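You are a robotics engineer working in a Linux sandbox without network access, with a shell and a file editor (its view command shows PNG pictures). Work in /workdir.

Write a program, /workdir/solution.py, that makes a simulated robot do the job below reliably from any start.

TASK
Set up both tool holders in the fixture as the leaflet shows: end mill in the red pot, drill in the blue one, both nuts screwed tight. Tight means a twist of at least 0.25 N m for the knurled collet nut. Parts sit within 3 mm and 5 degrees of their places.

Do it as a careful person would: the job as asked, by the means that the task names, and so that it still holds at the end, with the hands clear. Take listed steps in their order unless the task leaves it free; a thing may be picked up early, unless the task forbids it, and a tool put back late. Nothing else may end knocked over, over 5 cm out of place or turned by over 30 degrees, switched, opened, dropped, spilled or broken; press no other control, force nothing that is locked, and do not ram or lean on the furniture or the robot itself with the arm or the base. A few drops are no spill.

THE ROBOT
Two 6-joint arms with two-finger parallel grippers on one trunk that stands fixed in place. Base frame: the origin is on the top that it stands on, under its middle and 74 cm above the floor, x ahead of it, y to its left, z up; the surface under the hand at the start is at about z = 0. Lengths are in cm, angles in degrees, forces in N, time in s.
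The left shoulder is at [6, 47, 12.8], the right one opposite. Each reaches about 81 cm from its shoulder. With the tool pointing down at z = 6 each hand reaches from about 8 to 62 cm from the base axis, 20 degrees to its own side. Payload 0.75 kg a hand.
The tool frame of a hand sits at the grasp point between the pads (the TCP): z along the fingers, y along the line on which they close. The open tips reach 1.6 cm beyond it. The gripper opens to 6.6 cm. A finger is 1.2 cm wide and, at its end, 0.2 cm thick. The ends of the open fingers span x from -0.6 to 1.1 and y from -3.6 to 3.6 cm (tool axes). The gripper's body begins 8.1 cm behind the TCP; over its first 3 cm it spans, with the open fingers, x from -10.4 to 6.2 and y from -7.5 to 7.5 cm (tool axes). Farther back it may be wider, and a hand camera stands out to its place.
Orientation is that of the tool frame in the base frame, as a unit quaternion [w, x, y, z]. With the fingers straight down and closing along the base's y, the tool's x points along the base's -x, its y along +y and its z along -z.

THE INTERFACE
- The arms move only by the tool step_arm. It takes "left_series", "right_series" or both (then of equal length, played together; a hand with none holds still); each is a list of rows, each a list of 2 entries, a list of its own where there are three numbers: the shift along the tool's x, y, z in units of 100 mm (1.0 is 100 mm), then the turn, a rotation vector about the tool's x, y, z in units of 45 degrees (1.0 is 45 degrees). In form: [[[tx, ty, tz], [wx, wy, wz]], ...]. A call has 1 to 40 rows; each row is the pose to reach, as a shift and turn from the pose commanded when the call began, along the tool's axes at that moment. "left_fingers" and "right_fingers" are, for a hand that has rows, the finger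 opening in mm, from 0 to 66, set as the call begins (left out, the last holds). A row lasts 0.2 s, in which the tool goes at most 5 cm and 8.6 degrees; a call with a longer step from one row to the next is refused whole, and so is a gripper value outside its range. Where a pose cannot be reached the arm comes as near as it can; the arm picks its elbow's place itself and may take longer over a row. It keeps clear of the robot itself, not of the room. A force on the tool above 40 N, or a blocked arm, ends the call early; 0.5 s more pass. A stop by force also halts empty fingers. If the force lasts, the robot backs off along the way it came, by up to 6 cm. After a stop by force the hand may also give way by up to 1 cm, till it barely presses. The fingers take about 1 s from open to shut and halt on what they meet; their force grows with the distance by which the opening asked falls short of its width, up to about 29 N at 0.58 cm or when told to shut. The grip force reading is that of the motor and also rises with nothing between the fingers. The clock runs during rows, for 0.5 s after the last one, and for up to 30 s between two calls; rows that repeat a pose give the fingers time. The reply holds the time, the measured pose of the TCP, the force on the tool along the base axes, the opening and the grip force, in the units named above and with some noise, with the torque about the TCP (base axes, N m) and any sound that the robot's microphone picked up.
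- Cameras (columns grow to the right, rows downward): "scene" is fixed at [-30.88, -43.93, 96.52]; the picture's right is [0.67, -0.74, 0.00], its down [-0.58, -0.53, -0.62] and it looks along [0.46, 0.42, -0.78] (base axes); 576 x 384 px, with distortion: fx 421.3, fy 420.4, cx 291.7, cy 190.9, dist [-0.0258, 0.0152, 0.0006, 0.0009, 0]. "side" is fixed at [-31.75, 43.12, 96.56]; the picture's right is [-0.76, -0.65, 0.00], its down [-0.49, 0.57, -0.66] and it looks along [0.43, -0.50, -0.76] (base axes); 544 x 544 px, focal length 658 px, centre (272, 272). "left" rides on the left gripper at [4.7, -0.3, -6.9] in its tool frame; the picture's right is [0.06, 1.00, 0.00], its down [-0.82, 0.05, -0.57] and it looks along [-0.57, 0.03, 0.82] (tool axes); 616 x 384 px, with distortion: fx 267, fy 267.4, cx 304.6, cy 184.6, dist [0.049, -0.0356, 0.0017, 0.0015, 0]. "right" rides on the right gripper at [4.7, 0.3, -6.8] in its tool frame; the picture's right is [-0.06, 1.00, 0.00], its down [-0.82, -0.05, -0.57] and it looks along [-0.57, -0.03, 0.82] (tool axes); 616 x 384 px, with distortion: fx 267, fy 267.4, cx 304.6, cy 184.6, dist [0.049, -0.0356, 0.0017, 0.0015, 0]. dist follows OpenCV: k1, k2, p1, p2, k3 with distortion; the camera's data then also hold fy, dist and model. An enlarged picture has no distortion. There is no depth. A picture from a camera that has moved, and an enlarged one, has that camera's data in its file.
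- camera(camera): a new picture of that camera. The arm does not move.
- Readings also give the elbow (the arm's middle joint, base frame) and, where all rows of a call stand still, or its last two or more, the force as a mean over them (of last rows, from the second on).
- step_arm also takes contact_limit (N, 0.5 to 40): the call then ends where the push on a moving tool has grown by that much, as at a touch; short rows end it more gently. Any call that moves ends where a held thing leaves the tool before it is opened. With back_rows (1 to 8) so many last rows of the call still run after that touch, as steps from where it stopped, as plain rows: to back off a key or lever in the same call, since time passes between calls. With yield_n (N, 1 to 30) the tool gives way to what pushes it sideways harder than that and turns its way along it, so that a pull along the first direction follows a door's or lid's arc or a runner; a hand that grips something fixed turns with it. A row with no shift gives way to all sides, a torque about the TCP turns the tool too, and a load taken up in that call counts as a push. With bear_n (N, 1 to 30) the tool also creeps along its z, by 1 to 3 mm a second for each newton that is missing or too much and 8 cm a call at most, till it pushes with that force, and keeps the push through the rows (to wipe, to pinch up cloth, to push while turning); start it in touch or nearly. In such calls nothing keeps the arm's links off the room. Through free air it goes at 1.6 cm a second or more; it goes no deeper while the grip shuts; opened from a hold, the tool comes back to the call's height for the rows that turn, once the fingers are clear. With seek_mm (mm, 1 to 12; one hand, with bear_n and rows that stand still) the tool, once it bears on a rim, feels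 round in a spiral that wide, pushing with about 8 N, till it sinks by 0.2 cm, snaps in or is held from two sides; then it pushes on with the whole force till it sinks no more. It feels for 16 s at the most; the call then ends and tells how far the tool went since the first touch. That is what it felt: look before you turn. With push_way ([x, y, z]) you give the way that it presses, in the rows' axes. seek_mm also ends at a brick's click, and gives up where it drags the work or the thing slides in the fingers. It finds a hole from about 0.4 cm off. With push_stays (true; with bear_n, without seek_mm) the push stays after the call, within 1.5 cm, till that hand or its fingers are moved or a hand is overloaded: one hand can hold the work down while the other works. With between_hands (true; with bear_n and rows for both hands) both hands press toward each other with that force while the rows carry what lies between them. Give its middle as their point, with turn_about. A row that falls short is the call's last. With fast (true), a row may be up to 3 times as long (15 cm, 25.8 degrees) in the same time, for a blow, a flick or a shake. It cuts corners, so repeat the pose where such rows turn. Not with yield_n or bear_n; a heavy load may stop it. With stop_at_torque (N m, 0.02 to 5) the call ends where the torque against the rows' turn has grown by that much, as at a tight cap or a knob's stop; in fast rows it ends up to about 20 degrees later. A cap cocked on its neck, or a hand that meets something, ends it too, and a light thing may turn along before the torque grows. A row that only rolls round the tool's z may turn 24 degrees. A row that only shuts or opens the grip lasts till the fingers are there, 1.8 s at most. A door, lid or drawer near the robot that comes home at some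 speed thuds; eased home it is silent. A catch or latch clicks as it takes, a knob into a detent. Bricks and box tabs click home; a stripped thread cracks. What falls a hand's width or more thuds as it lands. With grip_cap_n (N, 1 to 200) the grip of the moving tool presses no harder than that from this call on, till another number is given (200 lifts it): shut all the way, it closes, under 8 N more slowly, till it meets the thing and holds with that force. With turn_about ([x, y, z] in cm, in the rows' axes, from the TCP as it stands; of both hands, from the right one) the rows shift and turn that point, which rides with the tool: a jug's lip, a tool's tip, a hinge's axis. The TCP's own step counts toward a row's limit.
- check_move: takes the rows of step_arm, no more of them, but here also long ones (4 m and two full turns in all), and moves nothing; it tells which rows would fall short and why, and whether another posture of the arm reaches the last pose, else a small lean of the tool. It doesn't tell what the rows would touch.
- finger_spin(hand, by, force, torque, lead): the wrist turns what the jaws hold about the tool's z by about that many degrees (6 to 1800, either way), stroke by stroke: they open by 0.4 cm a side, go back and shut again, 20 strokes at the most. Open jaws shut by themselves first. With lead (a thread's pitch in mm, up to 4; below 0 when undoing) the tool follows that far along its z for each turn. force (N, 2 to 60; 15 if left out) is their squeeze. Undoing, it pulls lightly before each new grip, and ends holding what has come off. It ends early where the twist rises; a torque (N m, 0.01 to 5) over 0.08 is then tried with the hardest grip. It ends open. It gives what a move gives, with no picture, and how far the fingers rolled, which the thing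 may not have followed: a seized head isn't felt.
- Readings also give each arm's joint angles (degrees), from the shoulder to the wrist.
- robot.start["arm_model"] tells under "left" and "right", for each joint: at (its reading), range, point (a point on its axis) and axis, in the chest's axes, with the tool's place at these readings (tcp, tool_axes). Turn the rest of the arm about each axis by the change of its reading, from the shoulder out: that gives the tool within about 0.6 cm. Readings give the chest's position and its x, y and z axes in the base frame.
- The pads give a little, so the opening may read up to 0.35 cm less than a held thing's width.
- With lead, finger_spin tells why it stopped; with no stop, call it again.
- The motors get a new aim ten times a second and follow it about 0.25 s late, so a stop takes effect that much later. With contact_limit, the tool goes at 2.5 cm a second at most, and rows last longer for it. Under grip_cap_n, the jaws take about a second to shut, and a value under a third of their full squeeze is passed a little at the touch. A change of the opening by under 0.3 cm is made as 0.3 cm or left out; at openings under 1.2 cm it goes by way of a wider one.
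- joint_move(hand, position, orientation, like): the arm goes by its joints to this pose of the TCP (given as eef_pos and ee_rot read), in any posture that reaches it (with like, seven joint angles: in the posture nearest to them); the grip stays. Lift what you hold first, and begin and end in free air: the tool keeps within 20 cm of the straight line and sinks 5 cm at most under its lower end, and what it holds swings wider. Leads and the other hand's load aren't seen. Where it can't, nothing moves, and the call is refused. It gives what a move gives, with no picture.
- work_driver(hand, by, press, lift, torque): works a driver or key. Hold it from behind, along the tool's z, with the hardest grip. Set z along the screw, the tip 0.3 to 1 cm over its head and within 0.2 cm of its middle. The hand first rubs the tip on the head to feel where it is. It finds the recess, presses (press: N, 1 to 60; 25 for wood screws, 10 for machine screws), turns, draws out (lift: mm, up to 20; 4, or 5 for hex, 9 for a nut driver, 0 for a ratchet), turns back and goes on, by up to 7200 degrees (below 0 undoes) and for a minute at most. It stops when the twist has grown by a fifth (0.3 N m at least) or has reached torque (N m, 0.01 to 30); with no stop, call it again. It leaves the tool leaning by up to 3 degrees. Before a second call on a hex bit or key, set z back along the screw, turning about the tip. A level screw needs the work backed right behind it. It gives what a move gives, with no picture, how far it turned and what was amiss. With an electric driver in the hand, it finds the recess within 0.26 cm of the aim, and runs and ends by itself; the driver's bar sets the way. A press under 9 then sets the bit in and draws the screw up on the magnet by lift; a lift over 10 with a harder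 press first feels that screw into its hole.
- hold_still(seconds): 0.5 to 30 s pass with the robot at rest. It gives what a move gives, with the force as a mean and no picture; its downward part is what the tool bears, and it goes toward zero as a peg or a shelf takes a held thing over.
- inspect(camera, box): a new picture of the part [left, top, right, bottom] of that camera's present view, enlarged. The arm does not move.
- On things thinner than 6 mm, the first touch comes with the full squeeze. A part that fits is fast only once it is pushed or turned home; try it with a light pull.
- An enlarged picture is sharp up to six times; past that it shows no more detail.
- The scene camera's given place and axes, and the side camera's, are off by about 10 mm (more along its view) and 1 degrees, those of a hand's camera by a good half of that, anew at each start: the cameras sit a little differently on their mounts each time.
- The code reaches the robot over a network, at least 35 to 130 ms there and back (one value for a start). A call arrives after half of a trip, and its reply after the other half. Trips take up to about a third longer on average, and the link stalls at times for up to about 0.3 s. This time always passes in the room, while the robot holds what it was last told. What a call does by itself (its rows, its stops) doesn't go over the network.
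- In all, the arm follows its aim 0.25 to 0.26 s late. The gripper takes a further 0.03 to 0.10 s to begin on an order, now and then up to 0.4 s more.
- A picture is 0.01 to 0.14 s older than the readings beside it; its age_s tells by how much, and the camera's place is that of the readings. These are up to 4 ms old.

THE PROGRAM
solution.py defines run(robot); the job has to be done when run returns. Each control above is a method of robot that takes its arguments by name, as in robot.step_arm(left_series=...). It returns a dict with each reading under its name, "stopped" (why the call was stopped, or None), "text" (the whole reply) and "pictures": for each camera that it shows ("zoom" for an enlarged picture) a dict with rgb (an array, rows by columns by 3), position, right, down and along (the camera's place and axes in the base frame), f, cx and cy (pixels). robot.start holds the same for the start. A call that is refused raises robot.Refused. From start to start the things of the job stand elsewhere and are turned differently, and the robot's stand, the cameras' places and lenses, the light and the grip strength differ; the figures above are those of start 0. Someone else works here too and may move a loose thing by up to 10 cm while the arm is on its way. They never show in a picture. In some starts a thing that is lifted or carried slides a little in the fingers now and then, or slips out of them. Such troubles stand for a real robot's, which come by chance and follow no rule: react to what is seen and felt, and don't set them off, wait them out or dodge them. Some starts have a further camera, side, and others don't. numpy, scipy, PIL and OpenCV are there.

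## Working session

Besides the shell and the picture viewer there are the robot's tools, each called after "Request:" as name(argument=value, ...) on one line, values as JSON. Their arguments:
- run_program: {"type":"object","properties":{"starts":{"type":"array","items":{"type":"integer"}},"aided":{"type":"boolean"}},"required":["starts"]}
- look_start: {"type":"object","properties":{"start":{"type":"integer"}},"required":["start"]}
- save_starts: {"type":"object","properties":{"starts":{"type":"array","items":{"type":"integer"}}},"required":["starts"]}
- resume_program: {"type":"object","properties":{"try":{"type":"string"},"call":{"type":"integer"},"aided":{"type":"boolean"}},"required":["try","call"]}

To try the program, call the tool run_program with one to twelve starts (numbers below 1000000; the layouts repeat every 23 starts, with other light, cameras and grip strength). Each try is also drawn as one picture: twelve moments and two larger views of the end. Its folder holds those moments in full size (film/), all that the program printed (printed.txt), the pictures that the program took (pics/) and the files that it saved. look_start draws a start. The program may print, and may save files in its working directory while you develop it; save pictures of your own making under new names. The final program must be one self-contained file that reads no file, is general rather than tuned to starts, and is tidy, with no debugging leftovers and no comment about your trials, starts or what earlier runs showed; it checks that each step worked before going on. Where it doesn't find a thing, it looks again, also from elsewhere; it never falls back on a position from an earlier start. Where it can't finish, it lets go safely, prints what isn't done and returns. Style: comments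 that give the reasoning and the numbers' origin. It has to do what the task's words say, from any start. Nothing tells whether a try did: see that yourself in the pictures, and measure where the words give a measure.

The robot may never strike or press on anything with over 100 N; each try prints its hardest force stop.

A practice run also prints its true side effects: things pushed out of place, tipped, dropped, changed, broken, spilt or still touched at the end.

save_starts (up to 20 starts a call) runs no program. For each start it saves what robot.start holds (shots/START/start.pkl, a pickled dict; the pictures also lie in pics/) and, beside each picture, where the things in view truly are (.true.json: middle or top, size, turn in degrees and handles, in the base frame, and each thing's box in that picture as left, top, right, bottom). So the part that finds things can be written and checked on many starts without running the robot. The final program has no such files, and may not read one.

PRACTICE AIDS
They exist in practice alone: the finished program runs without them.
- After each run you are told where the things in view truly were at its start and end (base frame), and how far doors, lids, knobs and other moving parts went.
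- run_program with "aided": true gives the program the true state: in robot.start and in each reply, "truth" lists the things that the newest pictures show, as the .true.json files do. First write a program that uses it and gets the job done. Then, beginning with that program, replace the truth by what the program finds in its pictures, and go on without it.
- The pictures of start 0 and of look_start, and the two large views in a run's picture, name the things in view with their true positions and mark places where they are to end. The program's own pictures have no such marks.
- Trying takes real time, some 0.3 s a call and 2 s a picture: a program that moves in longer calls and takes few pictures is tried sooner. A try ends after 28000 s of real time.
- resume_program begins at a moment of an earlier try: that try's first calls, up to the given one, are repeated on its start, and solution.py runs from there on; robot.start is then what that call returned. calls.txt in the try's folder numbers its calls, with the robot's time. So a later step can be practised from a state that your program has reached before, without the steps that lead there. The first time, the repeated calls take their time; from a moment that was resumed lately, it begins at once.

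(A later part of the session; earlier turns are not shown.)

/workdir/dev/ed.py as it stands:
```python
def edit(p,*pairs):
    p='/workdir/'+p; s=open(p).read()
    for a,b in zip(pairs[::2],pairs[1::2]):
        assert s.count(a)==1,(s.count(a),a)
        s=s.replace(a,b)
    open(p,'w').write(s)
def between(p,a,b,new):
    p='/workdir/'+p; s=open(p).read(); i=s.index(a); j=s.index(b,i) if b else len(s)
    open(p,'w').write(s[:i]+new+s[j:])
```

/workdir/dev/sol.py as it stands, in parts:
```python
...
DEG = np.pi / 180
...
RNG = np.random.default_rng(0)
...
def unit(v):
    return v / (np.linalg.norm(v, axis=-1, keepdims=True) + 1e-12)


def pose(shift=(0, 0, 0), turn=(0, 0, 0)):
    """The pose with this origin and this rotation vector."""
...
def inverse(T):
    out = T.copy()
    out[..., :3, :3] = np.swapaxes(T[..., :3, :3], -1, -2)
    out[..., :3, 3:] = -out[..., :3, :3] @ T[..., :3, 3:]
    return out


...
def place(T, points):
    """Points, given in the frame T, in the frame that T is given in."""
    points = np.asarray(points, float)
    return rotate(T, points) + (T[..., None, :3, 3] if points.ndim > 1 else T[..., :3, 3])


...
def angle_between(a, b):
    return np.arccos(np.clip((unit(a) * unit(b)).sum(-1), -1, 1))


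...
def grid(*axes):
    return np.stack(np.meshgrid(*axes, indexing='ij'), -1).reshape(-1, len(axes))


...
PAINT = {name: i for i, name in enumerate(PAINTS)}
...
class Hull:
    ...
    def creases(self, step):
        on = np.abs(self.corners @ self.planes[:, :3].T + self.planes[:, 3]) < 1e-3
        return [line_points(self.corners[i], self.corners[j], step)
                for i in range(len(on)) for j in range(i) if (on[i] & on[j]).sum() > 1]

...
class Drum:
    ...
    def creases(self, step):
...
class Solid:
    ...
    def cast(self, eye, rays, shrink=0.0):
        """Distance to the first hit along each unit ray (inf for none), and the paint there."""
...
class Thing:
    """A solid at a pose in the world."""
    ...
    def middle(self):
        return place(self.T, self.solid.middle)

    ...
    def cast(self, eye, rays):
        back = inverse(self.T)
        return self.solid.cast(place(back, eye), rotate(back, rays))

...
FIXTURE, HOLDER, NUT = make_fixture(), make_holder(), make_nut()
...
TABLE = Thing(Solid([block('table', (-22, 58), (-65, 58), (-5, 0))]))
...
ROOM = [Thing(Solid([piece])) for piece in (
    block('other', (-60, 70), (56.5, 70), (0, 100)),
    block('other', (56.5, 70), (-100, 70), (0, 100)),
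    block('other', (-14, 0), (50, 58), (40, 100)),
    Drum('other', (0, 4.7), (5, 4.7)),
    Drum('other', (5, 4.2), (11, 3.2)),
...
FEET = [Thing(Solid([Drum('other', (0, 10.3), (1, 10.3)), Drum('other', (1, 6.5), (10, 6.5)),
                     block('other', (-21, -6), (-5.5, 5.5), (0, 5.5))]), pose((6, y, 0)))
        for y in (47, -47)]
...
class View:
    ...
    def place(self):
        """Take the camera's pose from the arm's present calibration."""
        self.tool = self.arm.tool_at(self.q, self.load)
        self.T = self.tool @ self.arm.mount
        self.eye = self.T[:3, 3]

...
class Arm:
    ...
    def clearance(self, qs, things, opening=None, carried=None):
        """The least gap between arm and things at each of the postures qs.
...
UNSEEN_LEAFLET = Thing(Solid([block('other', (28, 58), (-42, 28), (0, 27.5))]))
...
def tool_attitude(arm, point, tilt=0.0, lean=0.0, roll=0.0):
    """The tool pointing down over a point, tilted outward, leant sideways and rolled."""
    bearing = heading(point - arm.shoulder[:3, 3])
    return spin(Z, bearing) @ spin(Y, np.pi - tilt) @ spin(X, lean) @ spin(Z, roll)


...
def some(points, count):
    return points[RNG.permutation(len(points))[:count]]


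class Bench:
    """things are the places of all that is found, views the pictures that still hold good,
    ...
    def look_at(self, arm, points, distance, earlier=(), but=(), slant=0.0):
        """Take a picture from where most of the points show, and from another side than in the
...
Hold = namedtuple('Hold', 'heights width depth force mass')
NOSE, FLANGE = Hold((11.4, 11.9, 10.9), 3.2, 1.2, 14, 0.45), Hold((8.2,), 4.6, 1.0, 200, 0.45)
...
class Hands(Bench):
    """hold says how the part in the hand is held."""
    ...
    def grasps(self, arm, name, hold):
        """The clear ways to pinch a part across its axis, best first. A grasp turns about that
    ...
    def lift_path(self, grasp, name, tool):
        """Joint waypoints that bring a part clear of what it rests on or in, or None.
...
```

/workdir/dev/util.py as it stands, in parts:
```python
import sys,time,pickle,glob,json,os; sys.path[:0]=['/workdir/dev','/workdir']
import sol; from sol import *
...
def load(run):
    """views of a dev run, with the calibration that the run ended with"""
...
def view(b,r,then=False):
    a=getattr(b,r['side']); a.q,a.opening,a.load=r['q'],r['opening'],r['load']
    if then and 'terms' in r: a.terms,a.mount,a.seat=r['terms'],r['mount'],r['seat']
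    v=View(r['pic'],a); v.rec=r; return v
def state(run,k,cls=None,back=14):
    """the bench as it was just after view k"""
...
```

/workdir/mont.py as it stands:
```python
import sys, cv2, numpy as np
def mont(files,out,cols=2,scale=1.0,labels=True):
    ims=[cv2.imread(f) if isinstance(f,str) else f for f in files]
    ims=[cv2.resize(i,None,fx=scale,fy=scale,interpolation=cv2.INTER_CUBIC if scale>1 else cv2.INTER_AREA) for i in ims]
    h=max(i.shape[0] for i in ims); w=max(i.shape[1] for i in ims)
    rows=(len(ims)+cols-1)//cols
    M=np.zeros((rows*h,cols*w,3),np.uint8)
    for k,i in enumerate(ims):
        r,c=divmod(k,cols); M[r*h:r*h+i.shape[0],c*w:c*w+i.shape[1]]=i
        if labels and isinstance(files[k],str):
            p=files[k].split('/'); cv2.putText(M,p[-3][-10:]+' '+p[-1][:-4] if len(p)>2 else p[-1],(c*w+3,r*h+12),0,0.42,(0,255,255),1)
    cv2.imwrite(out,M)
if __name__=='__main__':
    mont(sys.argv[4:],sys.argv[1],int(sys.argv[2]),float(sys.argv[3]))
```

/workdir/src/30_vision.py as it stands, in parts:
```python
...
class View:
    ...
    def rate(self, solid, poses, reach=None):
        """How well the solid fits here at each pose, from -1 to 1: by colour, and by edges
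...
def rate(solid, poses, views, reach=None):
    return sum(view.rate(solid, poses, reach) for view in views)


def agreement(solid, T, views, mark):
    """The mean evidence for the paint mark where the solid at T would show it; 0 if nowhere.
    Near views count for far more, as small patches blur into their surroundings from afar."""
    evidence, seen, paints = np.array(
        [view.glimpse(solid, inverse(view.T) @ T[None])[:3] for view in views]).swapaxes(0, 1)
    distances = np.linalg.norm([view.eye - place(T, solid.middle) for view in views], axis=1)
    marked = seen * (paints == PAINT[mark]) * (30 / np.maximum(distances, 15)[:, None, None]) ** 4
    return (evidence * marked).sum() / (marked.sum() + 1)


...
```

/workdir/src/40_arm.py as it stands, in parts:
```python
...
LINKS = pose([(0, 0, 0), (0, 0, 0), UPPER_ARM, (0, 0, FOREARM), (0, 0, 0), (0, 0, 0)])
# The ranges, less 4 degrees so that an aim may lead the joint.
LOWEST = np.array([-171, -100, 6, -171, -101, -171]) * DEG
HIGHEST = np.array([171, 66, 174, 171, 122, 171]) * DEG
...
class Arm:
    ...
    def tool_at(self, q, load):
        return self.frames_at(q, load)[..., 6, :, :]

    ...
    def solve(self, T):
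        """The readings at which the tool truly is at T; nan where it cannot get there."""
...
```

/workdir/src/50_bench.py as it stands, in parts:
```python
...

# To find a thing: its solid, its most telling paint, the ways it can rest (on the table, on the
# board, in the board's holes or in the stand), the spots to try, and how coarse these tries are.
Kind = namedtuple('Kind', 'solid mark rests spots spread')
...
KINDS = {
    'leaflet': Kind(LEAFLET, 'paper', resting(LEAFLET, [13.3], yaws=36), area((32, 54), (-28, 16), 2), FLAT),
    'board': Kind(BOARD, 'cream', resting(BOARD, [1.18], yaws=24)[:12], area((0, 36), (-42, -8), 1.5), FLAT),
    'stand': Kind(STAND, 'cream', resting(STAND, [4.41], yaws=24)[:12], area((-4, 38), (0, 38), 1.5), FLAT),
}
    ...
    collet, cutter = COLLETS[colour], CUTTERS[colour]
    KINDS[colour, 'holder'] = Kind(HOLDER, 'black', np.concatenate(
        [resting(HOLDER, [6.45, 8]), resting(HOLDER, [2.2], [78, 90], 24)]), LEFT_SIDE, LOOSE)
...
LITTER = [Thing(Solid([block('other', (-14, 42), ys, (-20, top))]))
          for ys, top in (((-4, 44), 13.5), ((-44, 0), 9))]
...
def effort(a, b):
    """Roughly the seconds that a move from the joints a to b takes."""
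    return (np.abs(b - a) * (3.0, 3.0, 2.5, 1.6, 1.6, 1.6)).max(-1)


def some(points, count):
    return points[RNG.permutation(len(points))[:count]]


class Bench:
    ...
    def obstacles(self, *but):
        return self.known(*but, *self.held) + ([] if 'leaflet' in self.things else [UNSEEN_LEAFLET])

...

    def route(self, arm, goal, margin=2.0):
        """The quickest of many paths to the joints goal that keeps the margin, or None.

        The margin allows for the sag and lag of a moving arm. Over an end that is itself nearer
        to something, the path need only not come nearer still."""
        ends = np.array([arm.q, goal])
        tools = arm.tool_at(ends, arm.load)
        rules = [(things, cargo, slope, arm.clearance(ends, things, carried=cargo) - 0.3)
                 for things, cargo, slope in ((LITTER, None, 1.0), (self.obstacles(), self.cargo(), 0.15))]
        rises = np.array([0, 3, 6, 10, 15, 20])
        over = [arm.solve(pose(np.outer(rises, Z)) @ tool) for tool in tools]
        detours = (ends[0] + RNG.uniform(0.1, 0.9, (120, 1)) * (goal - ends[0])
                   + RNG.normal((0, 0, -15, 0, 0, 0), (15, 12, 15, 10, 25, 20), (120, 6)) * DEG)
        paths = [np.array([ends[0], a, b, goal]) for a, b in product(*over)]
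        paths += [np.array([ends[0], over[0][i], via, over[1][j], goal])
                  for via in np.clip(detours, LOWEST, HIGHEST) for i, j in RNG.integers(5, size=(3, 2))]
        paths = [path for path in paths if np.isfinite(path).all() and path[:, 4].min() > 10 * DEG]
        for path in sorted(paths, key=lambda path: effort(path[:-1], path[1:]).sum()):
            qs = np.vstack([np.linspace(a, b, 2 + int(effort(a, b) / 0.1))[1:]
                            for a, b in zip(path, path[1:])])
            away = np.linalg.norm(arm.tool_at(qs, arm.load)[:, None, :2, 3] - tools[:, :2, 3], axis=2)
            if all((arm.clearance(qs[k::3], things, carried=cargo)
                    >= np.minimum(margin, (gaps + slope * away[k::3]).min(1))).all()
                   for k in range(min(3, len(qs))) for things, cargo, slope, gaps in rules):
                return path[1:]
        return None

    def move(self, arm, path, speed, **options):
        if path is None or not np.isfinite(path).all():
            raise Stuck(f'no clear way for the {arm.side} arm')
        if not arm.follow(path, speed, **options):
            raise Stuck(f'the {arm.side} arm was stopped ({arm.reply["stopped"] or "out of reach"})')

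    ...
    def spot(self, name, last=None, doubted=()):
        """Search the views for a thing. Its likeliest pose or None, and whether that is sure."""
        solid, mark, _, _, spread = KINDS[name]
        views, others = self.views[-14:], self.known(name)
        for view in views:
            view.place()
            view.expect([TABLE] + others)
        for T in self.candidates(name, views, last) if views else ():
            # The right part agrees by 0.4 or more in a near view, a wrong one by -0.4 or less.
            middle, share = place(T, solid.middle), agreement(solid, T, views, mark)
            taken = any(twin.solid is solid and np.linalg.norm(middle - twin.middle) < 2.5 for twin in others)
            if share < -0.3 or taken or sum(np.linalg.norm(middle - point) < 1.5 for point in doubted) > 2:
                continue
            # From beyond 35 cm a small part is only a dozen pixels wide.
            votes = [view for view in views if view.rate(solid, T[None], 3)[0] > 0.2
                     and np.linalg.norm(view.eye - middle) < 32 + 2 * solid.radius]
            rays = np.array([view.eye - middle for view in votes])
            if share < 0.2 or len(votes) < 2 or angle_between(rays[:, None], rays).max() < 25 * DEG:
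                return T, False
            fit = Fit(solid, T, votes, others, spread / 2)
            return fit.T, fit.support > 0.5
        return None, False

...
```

View /workdir/v/a.png

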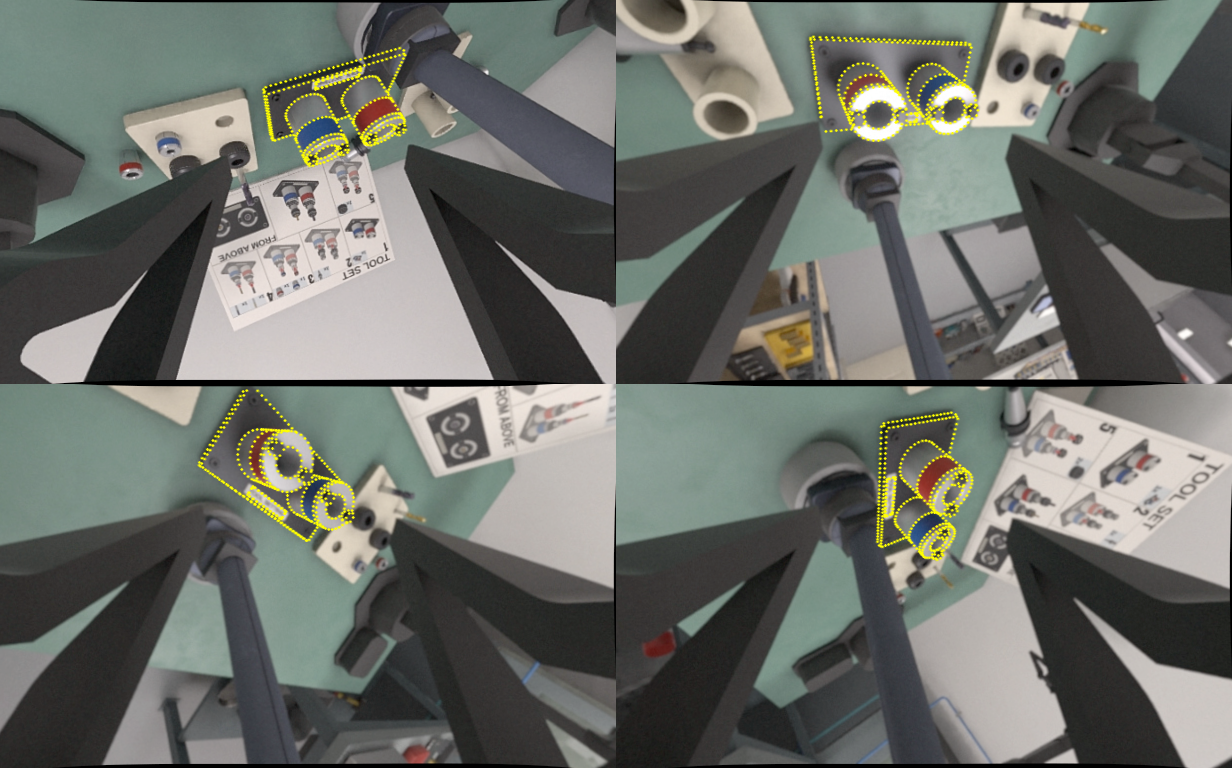

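```bash
cd /workdir; cat > dev/t10.py <<'E'
from util import *
h,R=state('012_start18',8); a=h.left
orig=Bench.route
def route(s,arm,goal,margin=2.0):
    t=time.time(); p=orig(s,arm,goal,margin)
    qs=np.linspace(arm.q,goal,15)
    print((goal/DEG).round(),p is not None,round(time.time()-t,1)); 
    if p is None:
        for i,tt in enumerate(ROOM+[UNSEEN_LEAFLET]):
            c=arm.clearance(qs,[tt])
            if c.min()<2: print('   ',i,c.round(1))
    return None
Bench.route=route
pts=place(h.things['fixture'].T, some(FIXTURE.creases[:, :3], 50))
for k in range(2):
    try: h.look_at(a,pts,32,h.views[-3:],['fixture'],15*DEG)
    except Stuck: pass
E
python3 dev/t10.py
```

```text
[-84.  28.  40.  -3. 104. -93.] False 0.9
    5 [ 3.2  1.7 -0.5 -2.3 -3.1 -3.5 -3.  -2.7 -3.2 -2.4 -0.2  0.8  0.   2.4  2.8]
[-83.  15.  59.  -7.  91. -88.] False 1.5
    5 [ 3.2  1.9  0.2 -1.3 -3.5 -2.3 -2.  -1.2 -1.5 -1.8  0.   0.1  0.5  2.3  2.9]
[ -78.   13.   53.  -15.   92. -102.] False 0.9
    5 [ 3.2  1.8  0.  -2.3 -2.3 -1.1 -0.8 -1.  -1.2  0.4  0.5  0.4  2.9  2.9  2.8]
[-79.  25.  46. -11. 105. -29.] False 1.0
    5 [ 3.2  2.1  0.4 -1.3 -3.  -3.2 -3.6 -2.2 -1.5 -0.2  0.   0.4  0.9  2.3  2.9]
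[ -87.   -2.   92.   -3.   58. -116.] False 2.5
    5 [ 3.2  2.3  0.8 -0.7 -1.7 -1.1 -0.2  0.3  0.2  0.1 -0.2  1.   1.4  2.7  2.8]
[-90.  -2.  78.  -6.  78. -89.] True 0.0
[-82.   9.  69.   6.  76. 138.] False 2.4
    5 [ 3.2  2.1 -0.1 -1.9 -2.6 -3.3 -3.4 -3.1 -2.4 -1.7 -0.1  1.3  0.9  0.4  2.8]
[-76.  15.  73. -20.  79. -48.] False 1.9
    5 [ 3.2  2.1  0.5 -1.  -2.5 -3.3 -2.7 -1.5 -1.2 -0.2 -0.2  0.4  2.   2.8  3.6]
```

```bash
cd /workdir; python3 - <<'E'
import sys; sys.path.insert(0,'/workdir/dev')
from ed import *
between('src/50_bench.py','    def route(self','    def move(self','''    def route(self, arm, goal, margin=2.0):
        """Joint waypoints to the goal that keep the margin, or None.

        The margin allows for the sag and lag of a moving arm. Over an end that is itself nearer
        to something, the path need only not come nearer still."""
        ends = np.array([arm.q, goal])
        tools = arm.tool_at(ends, arm.load)
        rules = [(things, cargo, slope, arm.clearance(ends, things, carried=cargo) - 0.3)
                 for things, cargo, slope in ((LITTER, None, 1.0), (self.obstacles(), self.cargo(), 0.15))]

        def clear(a, b):
            qs = np.linspace(a, b, 3 + int(effort(a, b) / 0.1))
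            away = np.linalg.norm(arm.tool_at(qs, arm.load)[:, None, :2, 3] - tools[:, :2, 3], axis=2)
            return all((arm.clearance(qs[k::3], things, carried=cargo)
                        >= np.minimum(margin, (gaps + slope * away[k::3]).min(1))).all()
                       for k in range(3) for things, cargo, slope, gaps in rules)

        # Mostly it is enough to rise at the one end and come down at the other.
        trees = []
        for end, tool in zip(ends, tools):
            rises = arm.solve(pose(np.outer((3, 6, 10, 15, 20), Z)) @ tool)
            trees.append([[end]] + [[end, q] for q in rises if np.isfinite(q).all() and clear(end, q)])
        paths = [np.array(a + b[::-1]) for a, b in product(*trees)]
        for path, (a, b) in sorted(zip(paths, product(*trees)), key=lambda item: duration(item[0])):
            if clear(a[-1], b[-1]):
                return path[1:]
        path = join_trees(trees, clear)
        return None if path is None else shortened(path, clear)[1:]

''')
edit('src/50_bench.py','''def some(points, count):''','''def duration(path):
    return effort(path[:-1], path[1:]).sum()


def join_trees(trees, clear):
    """Grow two lists of paths, each from one end of a move, toward random postures till they meet."""
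    ends = np.array([tree[0][0] for tree in trees])
    low = np.maximum(ends.min(0) - np.array([20, 25, 40, 40, 40, 60]) * DEG, np.where(LOWEST < 0, LOWEST, 0.5))
    high = np.minimum(ends.max(0) + np.array([20, 25, 40, 40, 40, 60]) * DEG, HIGHEST)
    low[4] = max(low[4], 15 * DEG)

    def nearest(tree, q):
        return tree[effort(np.array([path[-1] for path in tree]), q).argmin()]

    for turn in range(600):
        target = RNG.uniform(low, high)
        branch = nearest(trees[turn % 2], target)
        q = branch[-1] + (target - branch[-1]) * min(1, 0.7 / effort(branch[-1], target))
        if clear(branch[-1], q):
            trees[turn % 2].append(branch + [q])
            a, b = (nearest(tree, q) for tree in trees)
            if clear(a[-1], b[-1]):
                return np.array(a + b[::-1])
    return None


def shortened(path, clear):
    """The path with random corners cut."""
    for _ in range(30):
        i, j = np.sort(RNG.integers(len(path) - 1, size=2))
        a, b = (path[k] + RNG.choice([0, 0.5, 1]) * (path[k + 1] - path[k]) for k in (i, j))
        cut = np.vstack([path[:i + 1], a, b, path[j + 1:]])
        if duration(cut) < duration(path) - 0.05 and clear(a, b):
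            path = cut[np.r_[True, effort(cut[:-1], cut[1:]) > 1e-9]]
    return path


def some(points, count):''',
"Kind(HOLDER, 'black', np","Kind(HOLDER, None, np",
"# To find a thing: its solid, its most telling paint, the ways it can rest (on the table, on the\n# board,","# To find a thing: its solid, the paint that tells it from others, its rests (on the table, on the\n# board,",
'''            rays = np.array([view.eye - middle for view in votes])
''','''            if max(view.rate(solid, T[None], 3)[0] for view in views) < 0.2:
                continue
            rays = np.array([view.eye - middle for view in votes])
''')
edit('src/30_vision.py','''marked = seen * (paints == PAINT[mark]) * (30 / np.maximum(distances, 15)[:, None, None]) ** 4''','''marked = seen * (30 / np.maximum(distances, 15)[:, None, None]) ** 4
    if mark is not None:
        marked *= paints == PAINT[mark]''','''for the paint mark where the solid at T would show it; 0 if nowhere.''','''for the paint mark (or for all) where the solid at T would show it.''')
edit('src/40_arm.py','''# The ranges, less 4 degrees so that an aim may lead the joint.
LOWEST = np.array([-171, -100, 6,''','''# The ranges, less 4 degrees so that an aim may lead the joint. The elbow, straight at 11
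# degrees, is kept bent.
LOWEST = np.array([-171, -100, 24,''')
edit('src/50_bench.py','np.where(LOWEST < 0, LOWEST, 0.5))','LOWEST)')
E
python3 build.py lib; cat > dev/t10.py <<'E'
from util import *
h,R=state('012_start18',8); a=h.left
orig=Bench.route
def route(s,arm,goal,margin=2.0):
    t=time.time(); p=orig(s,arm,goal,margin)
    print((goal/DEG).round(),None if p is None else (len(p),round(duration(np.vstack([arm.q,p])),1),round(effort(arm.q,goal),1)),round(time.time()-t,1)); 
    return None
Bench.route=route
pts=place(h.things['fixture'].T, some(FIXTURE.creases[:, :3], 50))
for k in range(2):
    try: h.look_at(a,pts,32,h.views[-3:],['fixture'],15*DEG)
    except Stuck: pass
E
python3 dev/t10.py
cat > dev/scenes.py <<'E'
from data import *
def scenes():
    out={}
    for s in (3,4,7,11,14,19): out[s]=('010_start%d'%s,pickle.load(open(f'/workdir/dev/things_010_start{s}.pkl','rb')))
    for f in sorted(glob.glob('/workdir/runs/01[2-3]_start*')):
        run=f.split('/')[-1]; Ts=pickle.load(open(f+'/rec.pkl','rb'))['things']
        if ('red','holder') in Ts: out[int(run.split('start')[1])]=(run,Ts)
    return dict(sorted(out.items()))
def hands(run,Ts):
    b,R=load(run); h=Hands(b.left.robot); h.left,h.right=b.left,b.right
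    h.things={k:Thing(FIXTURE if k=='fixture' else KINDS[k].solid,T) for k,T in Ts.items()}
    return h
def top(h,c,half=15,px=300,extra=()):
    g=grid(np.linspace(half,-half,px//2),np.linspace(half,-half,px//2))+c[:2]; eye=np.r_[c[:2],400.]; rays=unit(np.c_[g,0*g[:,0]+3]-eye)
    d,p=np.full(len(g),1e4),np.zeros(len(g),int)
    for t in [TABLE]+list(h.things.values())+FEET+ROOM[3:5]+list(extra):
        a,b=t.cast(eye,rays); p=np.where(a<d,b,p); d=np.minimum(a,d)
    col=np.array([(90,130,70),(220,220,220),(170,170,170),(50,50,50),(150,200,210),(0,0,200),(200,80,0),(0,200,220),(120,60,120),(255,255,255),(20,20,20),(120,90,90)])
    z=400+rays[:,2]*d; im=(col[p]*(0.7+0.03*np.clip(z,0,10))[:,None]).reshape(px//2,px//2,3).astype(np.uint8)
    return cv2.resize(im,(px,px))
E
cp /tmp/things_010*.pkl dev/; cat > dev/t11.py <<'E'
from scenes import *
ims=[]
for s,(run,Ts) in scenes().items():
    h=hands(run,Ts)
    for n in [k for k in h.things if k[1]=='holder']:
        T=h.things[n].T; r=[]
        for hold in (NOSE,FLANGE):
            G=h.grasps(h.left,n,hold); ok=[g for g in G[:60] if h.lift_path(g,n,T@inverse(g.grip)) is not None][:1]
            r.append(f'{len(G)}'+('' if ok else '!'))
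        print(s,n[0],h.things[n].middle.round(1),round(angle_between(T[:3,2],Z)/DEG),r)
        if '!' in r[0]:
            im=top(h,h.things[n].middle); cv2.putText(im,f'{s} {r}',(4,20),0,.6,(0,255,255),2); ims.append(im)
ims+=[ims[0]*0]*(-len(ims)%4)
cv2.imwrite('v/a.png',np.vstack([np.hstack(ims[i:i+4]) for i in range(0,len(ims),4)]))
E
python3 dev/t11.py
```

```text
[-84.  28.  40.  -3. 104. -93.] (5, np.float64(4.9), np.float64(2.5)) 0.7
[-83.  15.  59.  -7.  91. -88.] (5, np.float64(4.8), np.float64(2.5)) 0.5
[ -78.   13.   53.  -15.   92. -102.] (8, np.float64(6.5), np.float64(2.8)) 0.7
[-79.  25.  46. -11. 105. -29.] (4, np.float64(3.8), np.float64(2.7)) 1.0
[-84.  20.  62.  -2.  90. -68.] (9, np.float64(5.3), np.float64(2.5)) 0.9
[-79.   9.  75.  -9.  77. -99.] (5, np.float64(4.0), np.float64(2.7)) 0.7
[ -78.    1.   87.  -17.   66. -113.] (11, np.float64(6.7), np.float64(2.8)) 0.8
[-81.  18.  57.  -8.  97. -56.] (3, np.float64(3.8), np.float64(2.6)) 0.8
1 red [31.1 20.7  2.1] 90 ['193', '55']
1 blue [-0.9 27.4  2.3] 89 ['200', '82']
2 red [ 9.  11.3  2.2] 90 ['67', '0!']
2 blue [26.8 19.   2.1] 90 ['176', '67']
3 red [ 8.6 14.   6.4] 9 ['378', '153']
3 blue [13.7  9.1  2. ] 76 ['26', '0!']
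4 red [ 7.2 11.8  6.4] 0 ['723', '328']
4 blue [15.6 34.7  2.1] 90 ['132', '53']
5 red [13.7 10.9  2. ] 75 ['219', '0!']
5 blue [ 4.8 24.8  2. ] 90 ['100', '32']
6 red [10.8 13.7  3.2] 65 ['0!', '45']
6 blue [30.  13.5  2.2] 90 ['200', '71']
7 red [-3.2 24.5  2. ] 90 ['243', '77']
7 blue [25.7 11.9  6.5] 0 ['759', '214']
8 red [10.7 20.8  2.4] 97 ['0!', '19']
9 red [14.1 12.9  3.3] 90 ['280', '0!']
9 blue [28.7 35.7  2. ] 91 ['139', '59']
10 red [24.4 10.2  2.5] 94 ['14', '10']
10 blue [16.  11.4  2.9] 65 ['0!', '0!']
11 red [7.2 4.6 2.1] 90 ['0!', '0!']
11 blue [19.2 16.9  8. ] 0 ['471', '576']
12 red [18.6  8.7  2.1] 89 ['57', '22']
12 blue [ 8.8 13.   3.3] 90 ['316', '0!']
13 red [19.2 12.5  2.2] 90 ['83', '31']
14 red [18.9 10.5  2.2] 89 ['0!', '0!']
14 blue [10.9 17.1  6.2] 1 ['222', '204']
16 red [18.   5.9  2.8] 83 ['0!', '5']
16 blue [ 7.8 27.   1.9] 76 ['111', '23']
19 red [7.6 9.8 2.1] 83 ['0!', '0!']
19 blue [ 9.6 26.7  2. ] 90 ['77', '34']
```

View /workdir/v/a.png

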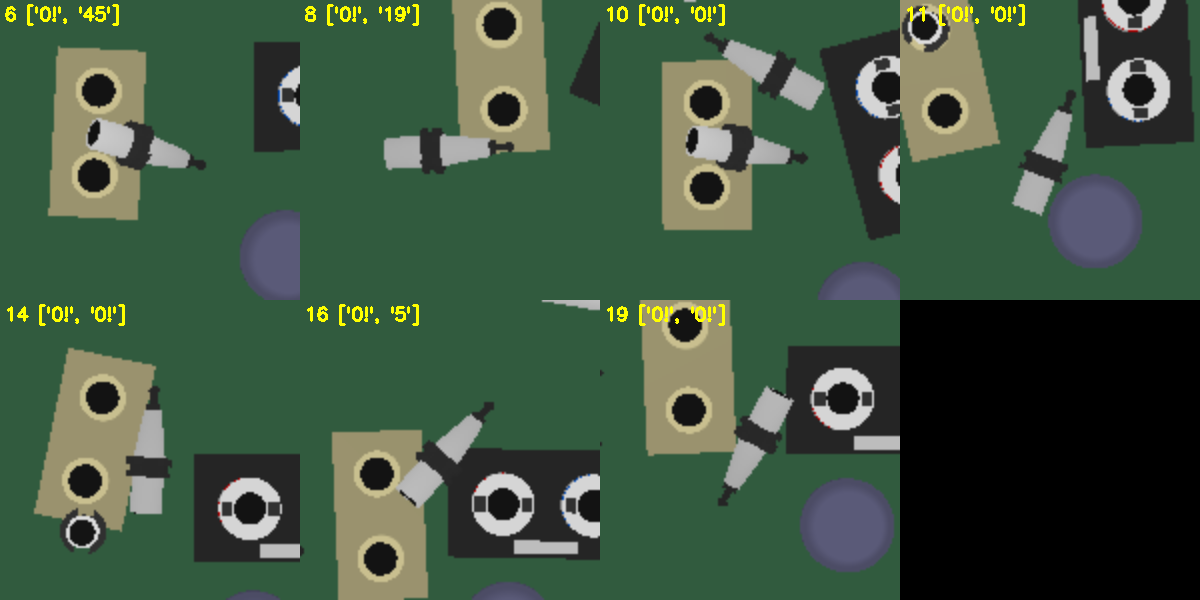

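```bash
cd /workdir; cat > dev/t11.py <<'E'
from scenes import *
H=dict(n12=NOSE,n7=Hold((11.4,11.9,10.9,12.3),3.2,0.6,14,.45),fl=FLANGE,tp=Hold((6.2,5.6),2.85,0.8,200,.45),st=Hold((3.3,),2.05,.7,200,.45))
for s,(run,Ts) in scenes().items():
    if s not in (6,8,10,11,14,16,19,3): continue
    h=hands(run,Ts)
    for n in [k for k in h.things if k[1]=='holder']:
        T=h.things[n].T; r=[]
        for k,hold in H.items():
            G=h.grasps(h.left,n,hold); x=f'{k}:{len(G)}'
            if G:
                g=G[0]; tool=T@inverse(g.grip); x+=f"(o{g.opening-hold.width:.1f} t{angle_between(tool[:3,2],-Z)/DEG:.0f} g{h.left.clearance(h.left.solve(tool@pose(-.8*Z))[None],h.obstacles(n),g.opening)[0]:.1f})"
            r.append(x)
        print(s,n[0],' '.join(r))
run,Ts=scenes()[8]; h=hands(run,Ts); a=h.left; T=h.things['red','holder'].T; p=place(T,11.4*Z); print(p,T[:3,2])
for t in (0,-10,-20,-30,-40):
  for roll in (0,90,-90):
    q=a.solve(pose(p)@tool_attitude(a,p,t*DEG,0,roll*DEG)); print(t,roll,(q/DEG).round(),[round(float(a.clearance(q[None],[x],4)[0]),1) for x in ROOM[:3]+FEET[:1]+[h.things['stand']]])
E
python3 dev/t11.py
```

```text
3 red n12:378(o2.0 t1 g2.1) n7:387(o2.0 t1 g2.0) fl:153(o2.0 t1 g2.4) tp:240(o2.0 t1 g2.0) st:124(o2.0 t1 g1.4)
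3 blue n12:26(o0.7 t11 g0.9) n7:38(o1.2 t11 g0.8) fl:0 tp:0 st:0
6 red n12:0 n7:0 fl:45(o2.0 t25 g0.5) tp:140(o2.0 t5 g1.1) st:33(o2.0 t5 g1.4)
6 blue n12:200(o2.0 t16 g1.1) n7:216(o2.0 t16 g1.1) fl:71(o2.0 t16 g1.1) tp:222(o2.0 t11 g1.1) st:146(o2.0 t4 g1.1)
8 red n12:0 n7:51(o2.0 t17 g1.0) fl:19(o2.0 t12 g1.2) tp:82(o2.0 t12 g0.7) st:41(o2.0 t34 g0.7)
10 red n12:14(o1.2 t6 g0.6) n7:66(o2.0 t7 g0.9) fl:10(o2.0 t4 g1.0) tp:1(o0.7 t26 g0.5) st:4(o1.2 t27 g0.8)
10 blue n12:0 n7:0 fl:0 tp:69(o2.0 t6 g0.8) st:39(o2.0 t6 g1.5)
11 red n12:0 n7:0 fl:0 tp:12(o2.0 t16 g0.8) st:21(o1.2 t12 g1.1)
11 blue n12:471(o2.0 t0 g2.2) n7:456(o2.0 t0 g2.0) fl:576(o2.0 t0 g1.0) tp:0 st:0
14 red n12:0 n7:0 fl:0 tp:2(o0.7 t31 g0.5) st:18(o1.2 t25 g1.0)
14 blue n12:222(o2.0 t9 g2.1) n7:207(o2.0 t9 g2.7) fl:204(o2.0 t9 g1.1) tp:130(o2.0 t10 g1.1) st:188(o2.0 t1 g1.0)
16 red n12:0 n7:0 fl:5(o0.7 t18 g0.9) tp:62(o1.2 t12 g1.0) st:41(o2.0 t8 g0.9)
16 blue n12:111(o2.0 t24 g1.6) n7:93(o2.0 t24 g1.5) fl:23(o2.0 t26 g1.4) tp:48(o2.0 t17 g1.3) st:0
19 red n12:0 n7:0 fl:0 tp:9(o2.0 t37 g0.9) st:87(o2.0 t7 g0.9)
19 blue n12:77(o2.0 t40 g1.5) n7:69(o2.0 t40 g1.9) fl:34(o2.0 t40 g1.2) tp:93(o2.0 t40 g1.5) st:60(o2.0 t50 g1.5)
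[10.46 25.75  1.74] [-0.06  0.99 -0.13]
0 0 [-79.  -9. 145.   2.  45.   1.] [0.1, 0.1, 0.1, 0.1, 0.1]
0 90 [-79.  -9. 145.   2.  45.  91.] [0.1, 0.1, 0.1, 0.1, 0.1]
0 -90 [-79.  -9. 145.   2.  45. -89.] [0.1, 0.1, 0.1, 0.1, 0.1]
-10 0 [-79.  -2. 138.   2.  55.   1.] [0.1, 0.1, 0.1, 0.1, -0.6]
-10 90 [-79.  -2. 138.   2.  55.  91.] [-0.2, -0.2, -0.2, -0.2, -0.2]
-10 -90 [-79.  -2. 138.   2.  55. -89.] [-0.2, -0.2, -0.2, -0.2, -0.2]
-20 0 [-79.   5. 132.   1.  64.   1.] [0.2, 0.2, 0.2, 0.2, -2.4]
-20 90 [-79.   5. 132.   1.  64.  91.] [-0.5, -0.5, -0.5, -0.5, -1.5]
-20 -90 [-79.   5. 132.   1.  64. -89.] [-0.5, -0.5, -0.5, -0.5, -1.5]
-30 0 [-79.  12. 126.   1.  74.   1.] [0.3, 0.3, 0.3, 0.3, -2.9]
-30 90 [-79.  12. 126.   1.  74.  91.] [-0.7, -0.7, -0.7, -0.7, -2.4]
-30 -90 [-79.  12. 126.   1.  74. -89.] [-0.7, -0.7, -0.7, -0.7, -2.7]
-40 0 [-79.  18. 120.   1.  82.   1.] [0.5, 0.5, 0.5, 0.5, -2.6]
-40 90 [-79.  18. 120.   1.  82.  91.] [-0.9, -0.9, -0.9, -0.9, -2.8]
-40 -90 [-79.  18. 120.   1.  82. -89.] [-0.9, -0.9, -0.9, -0.9, -3.4]
```

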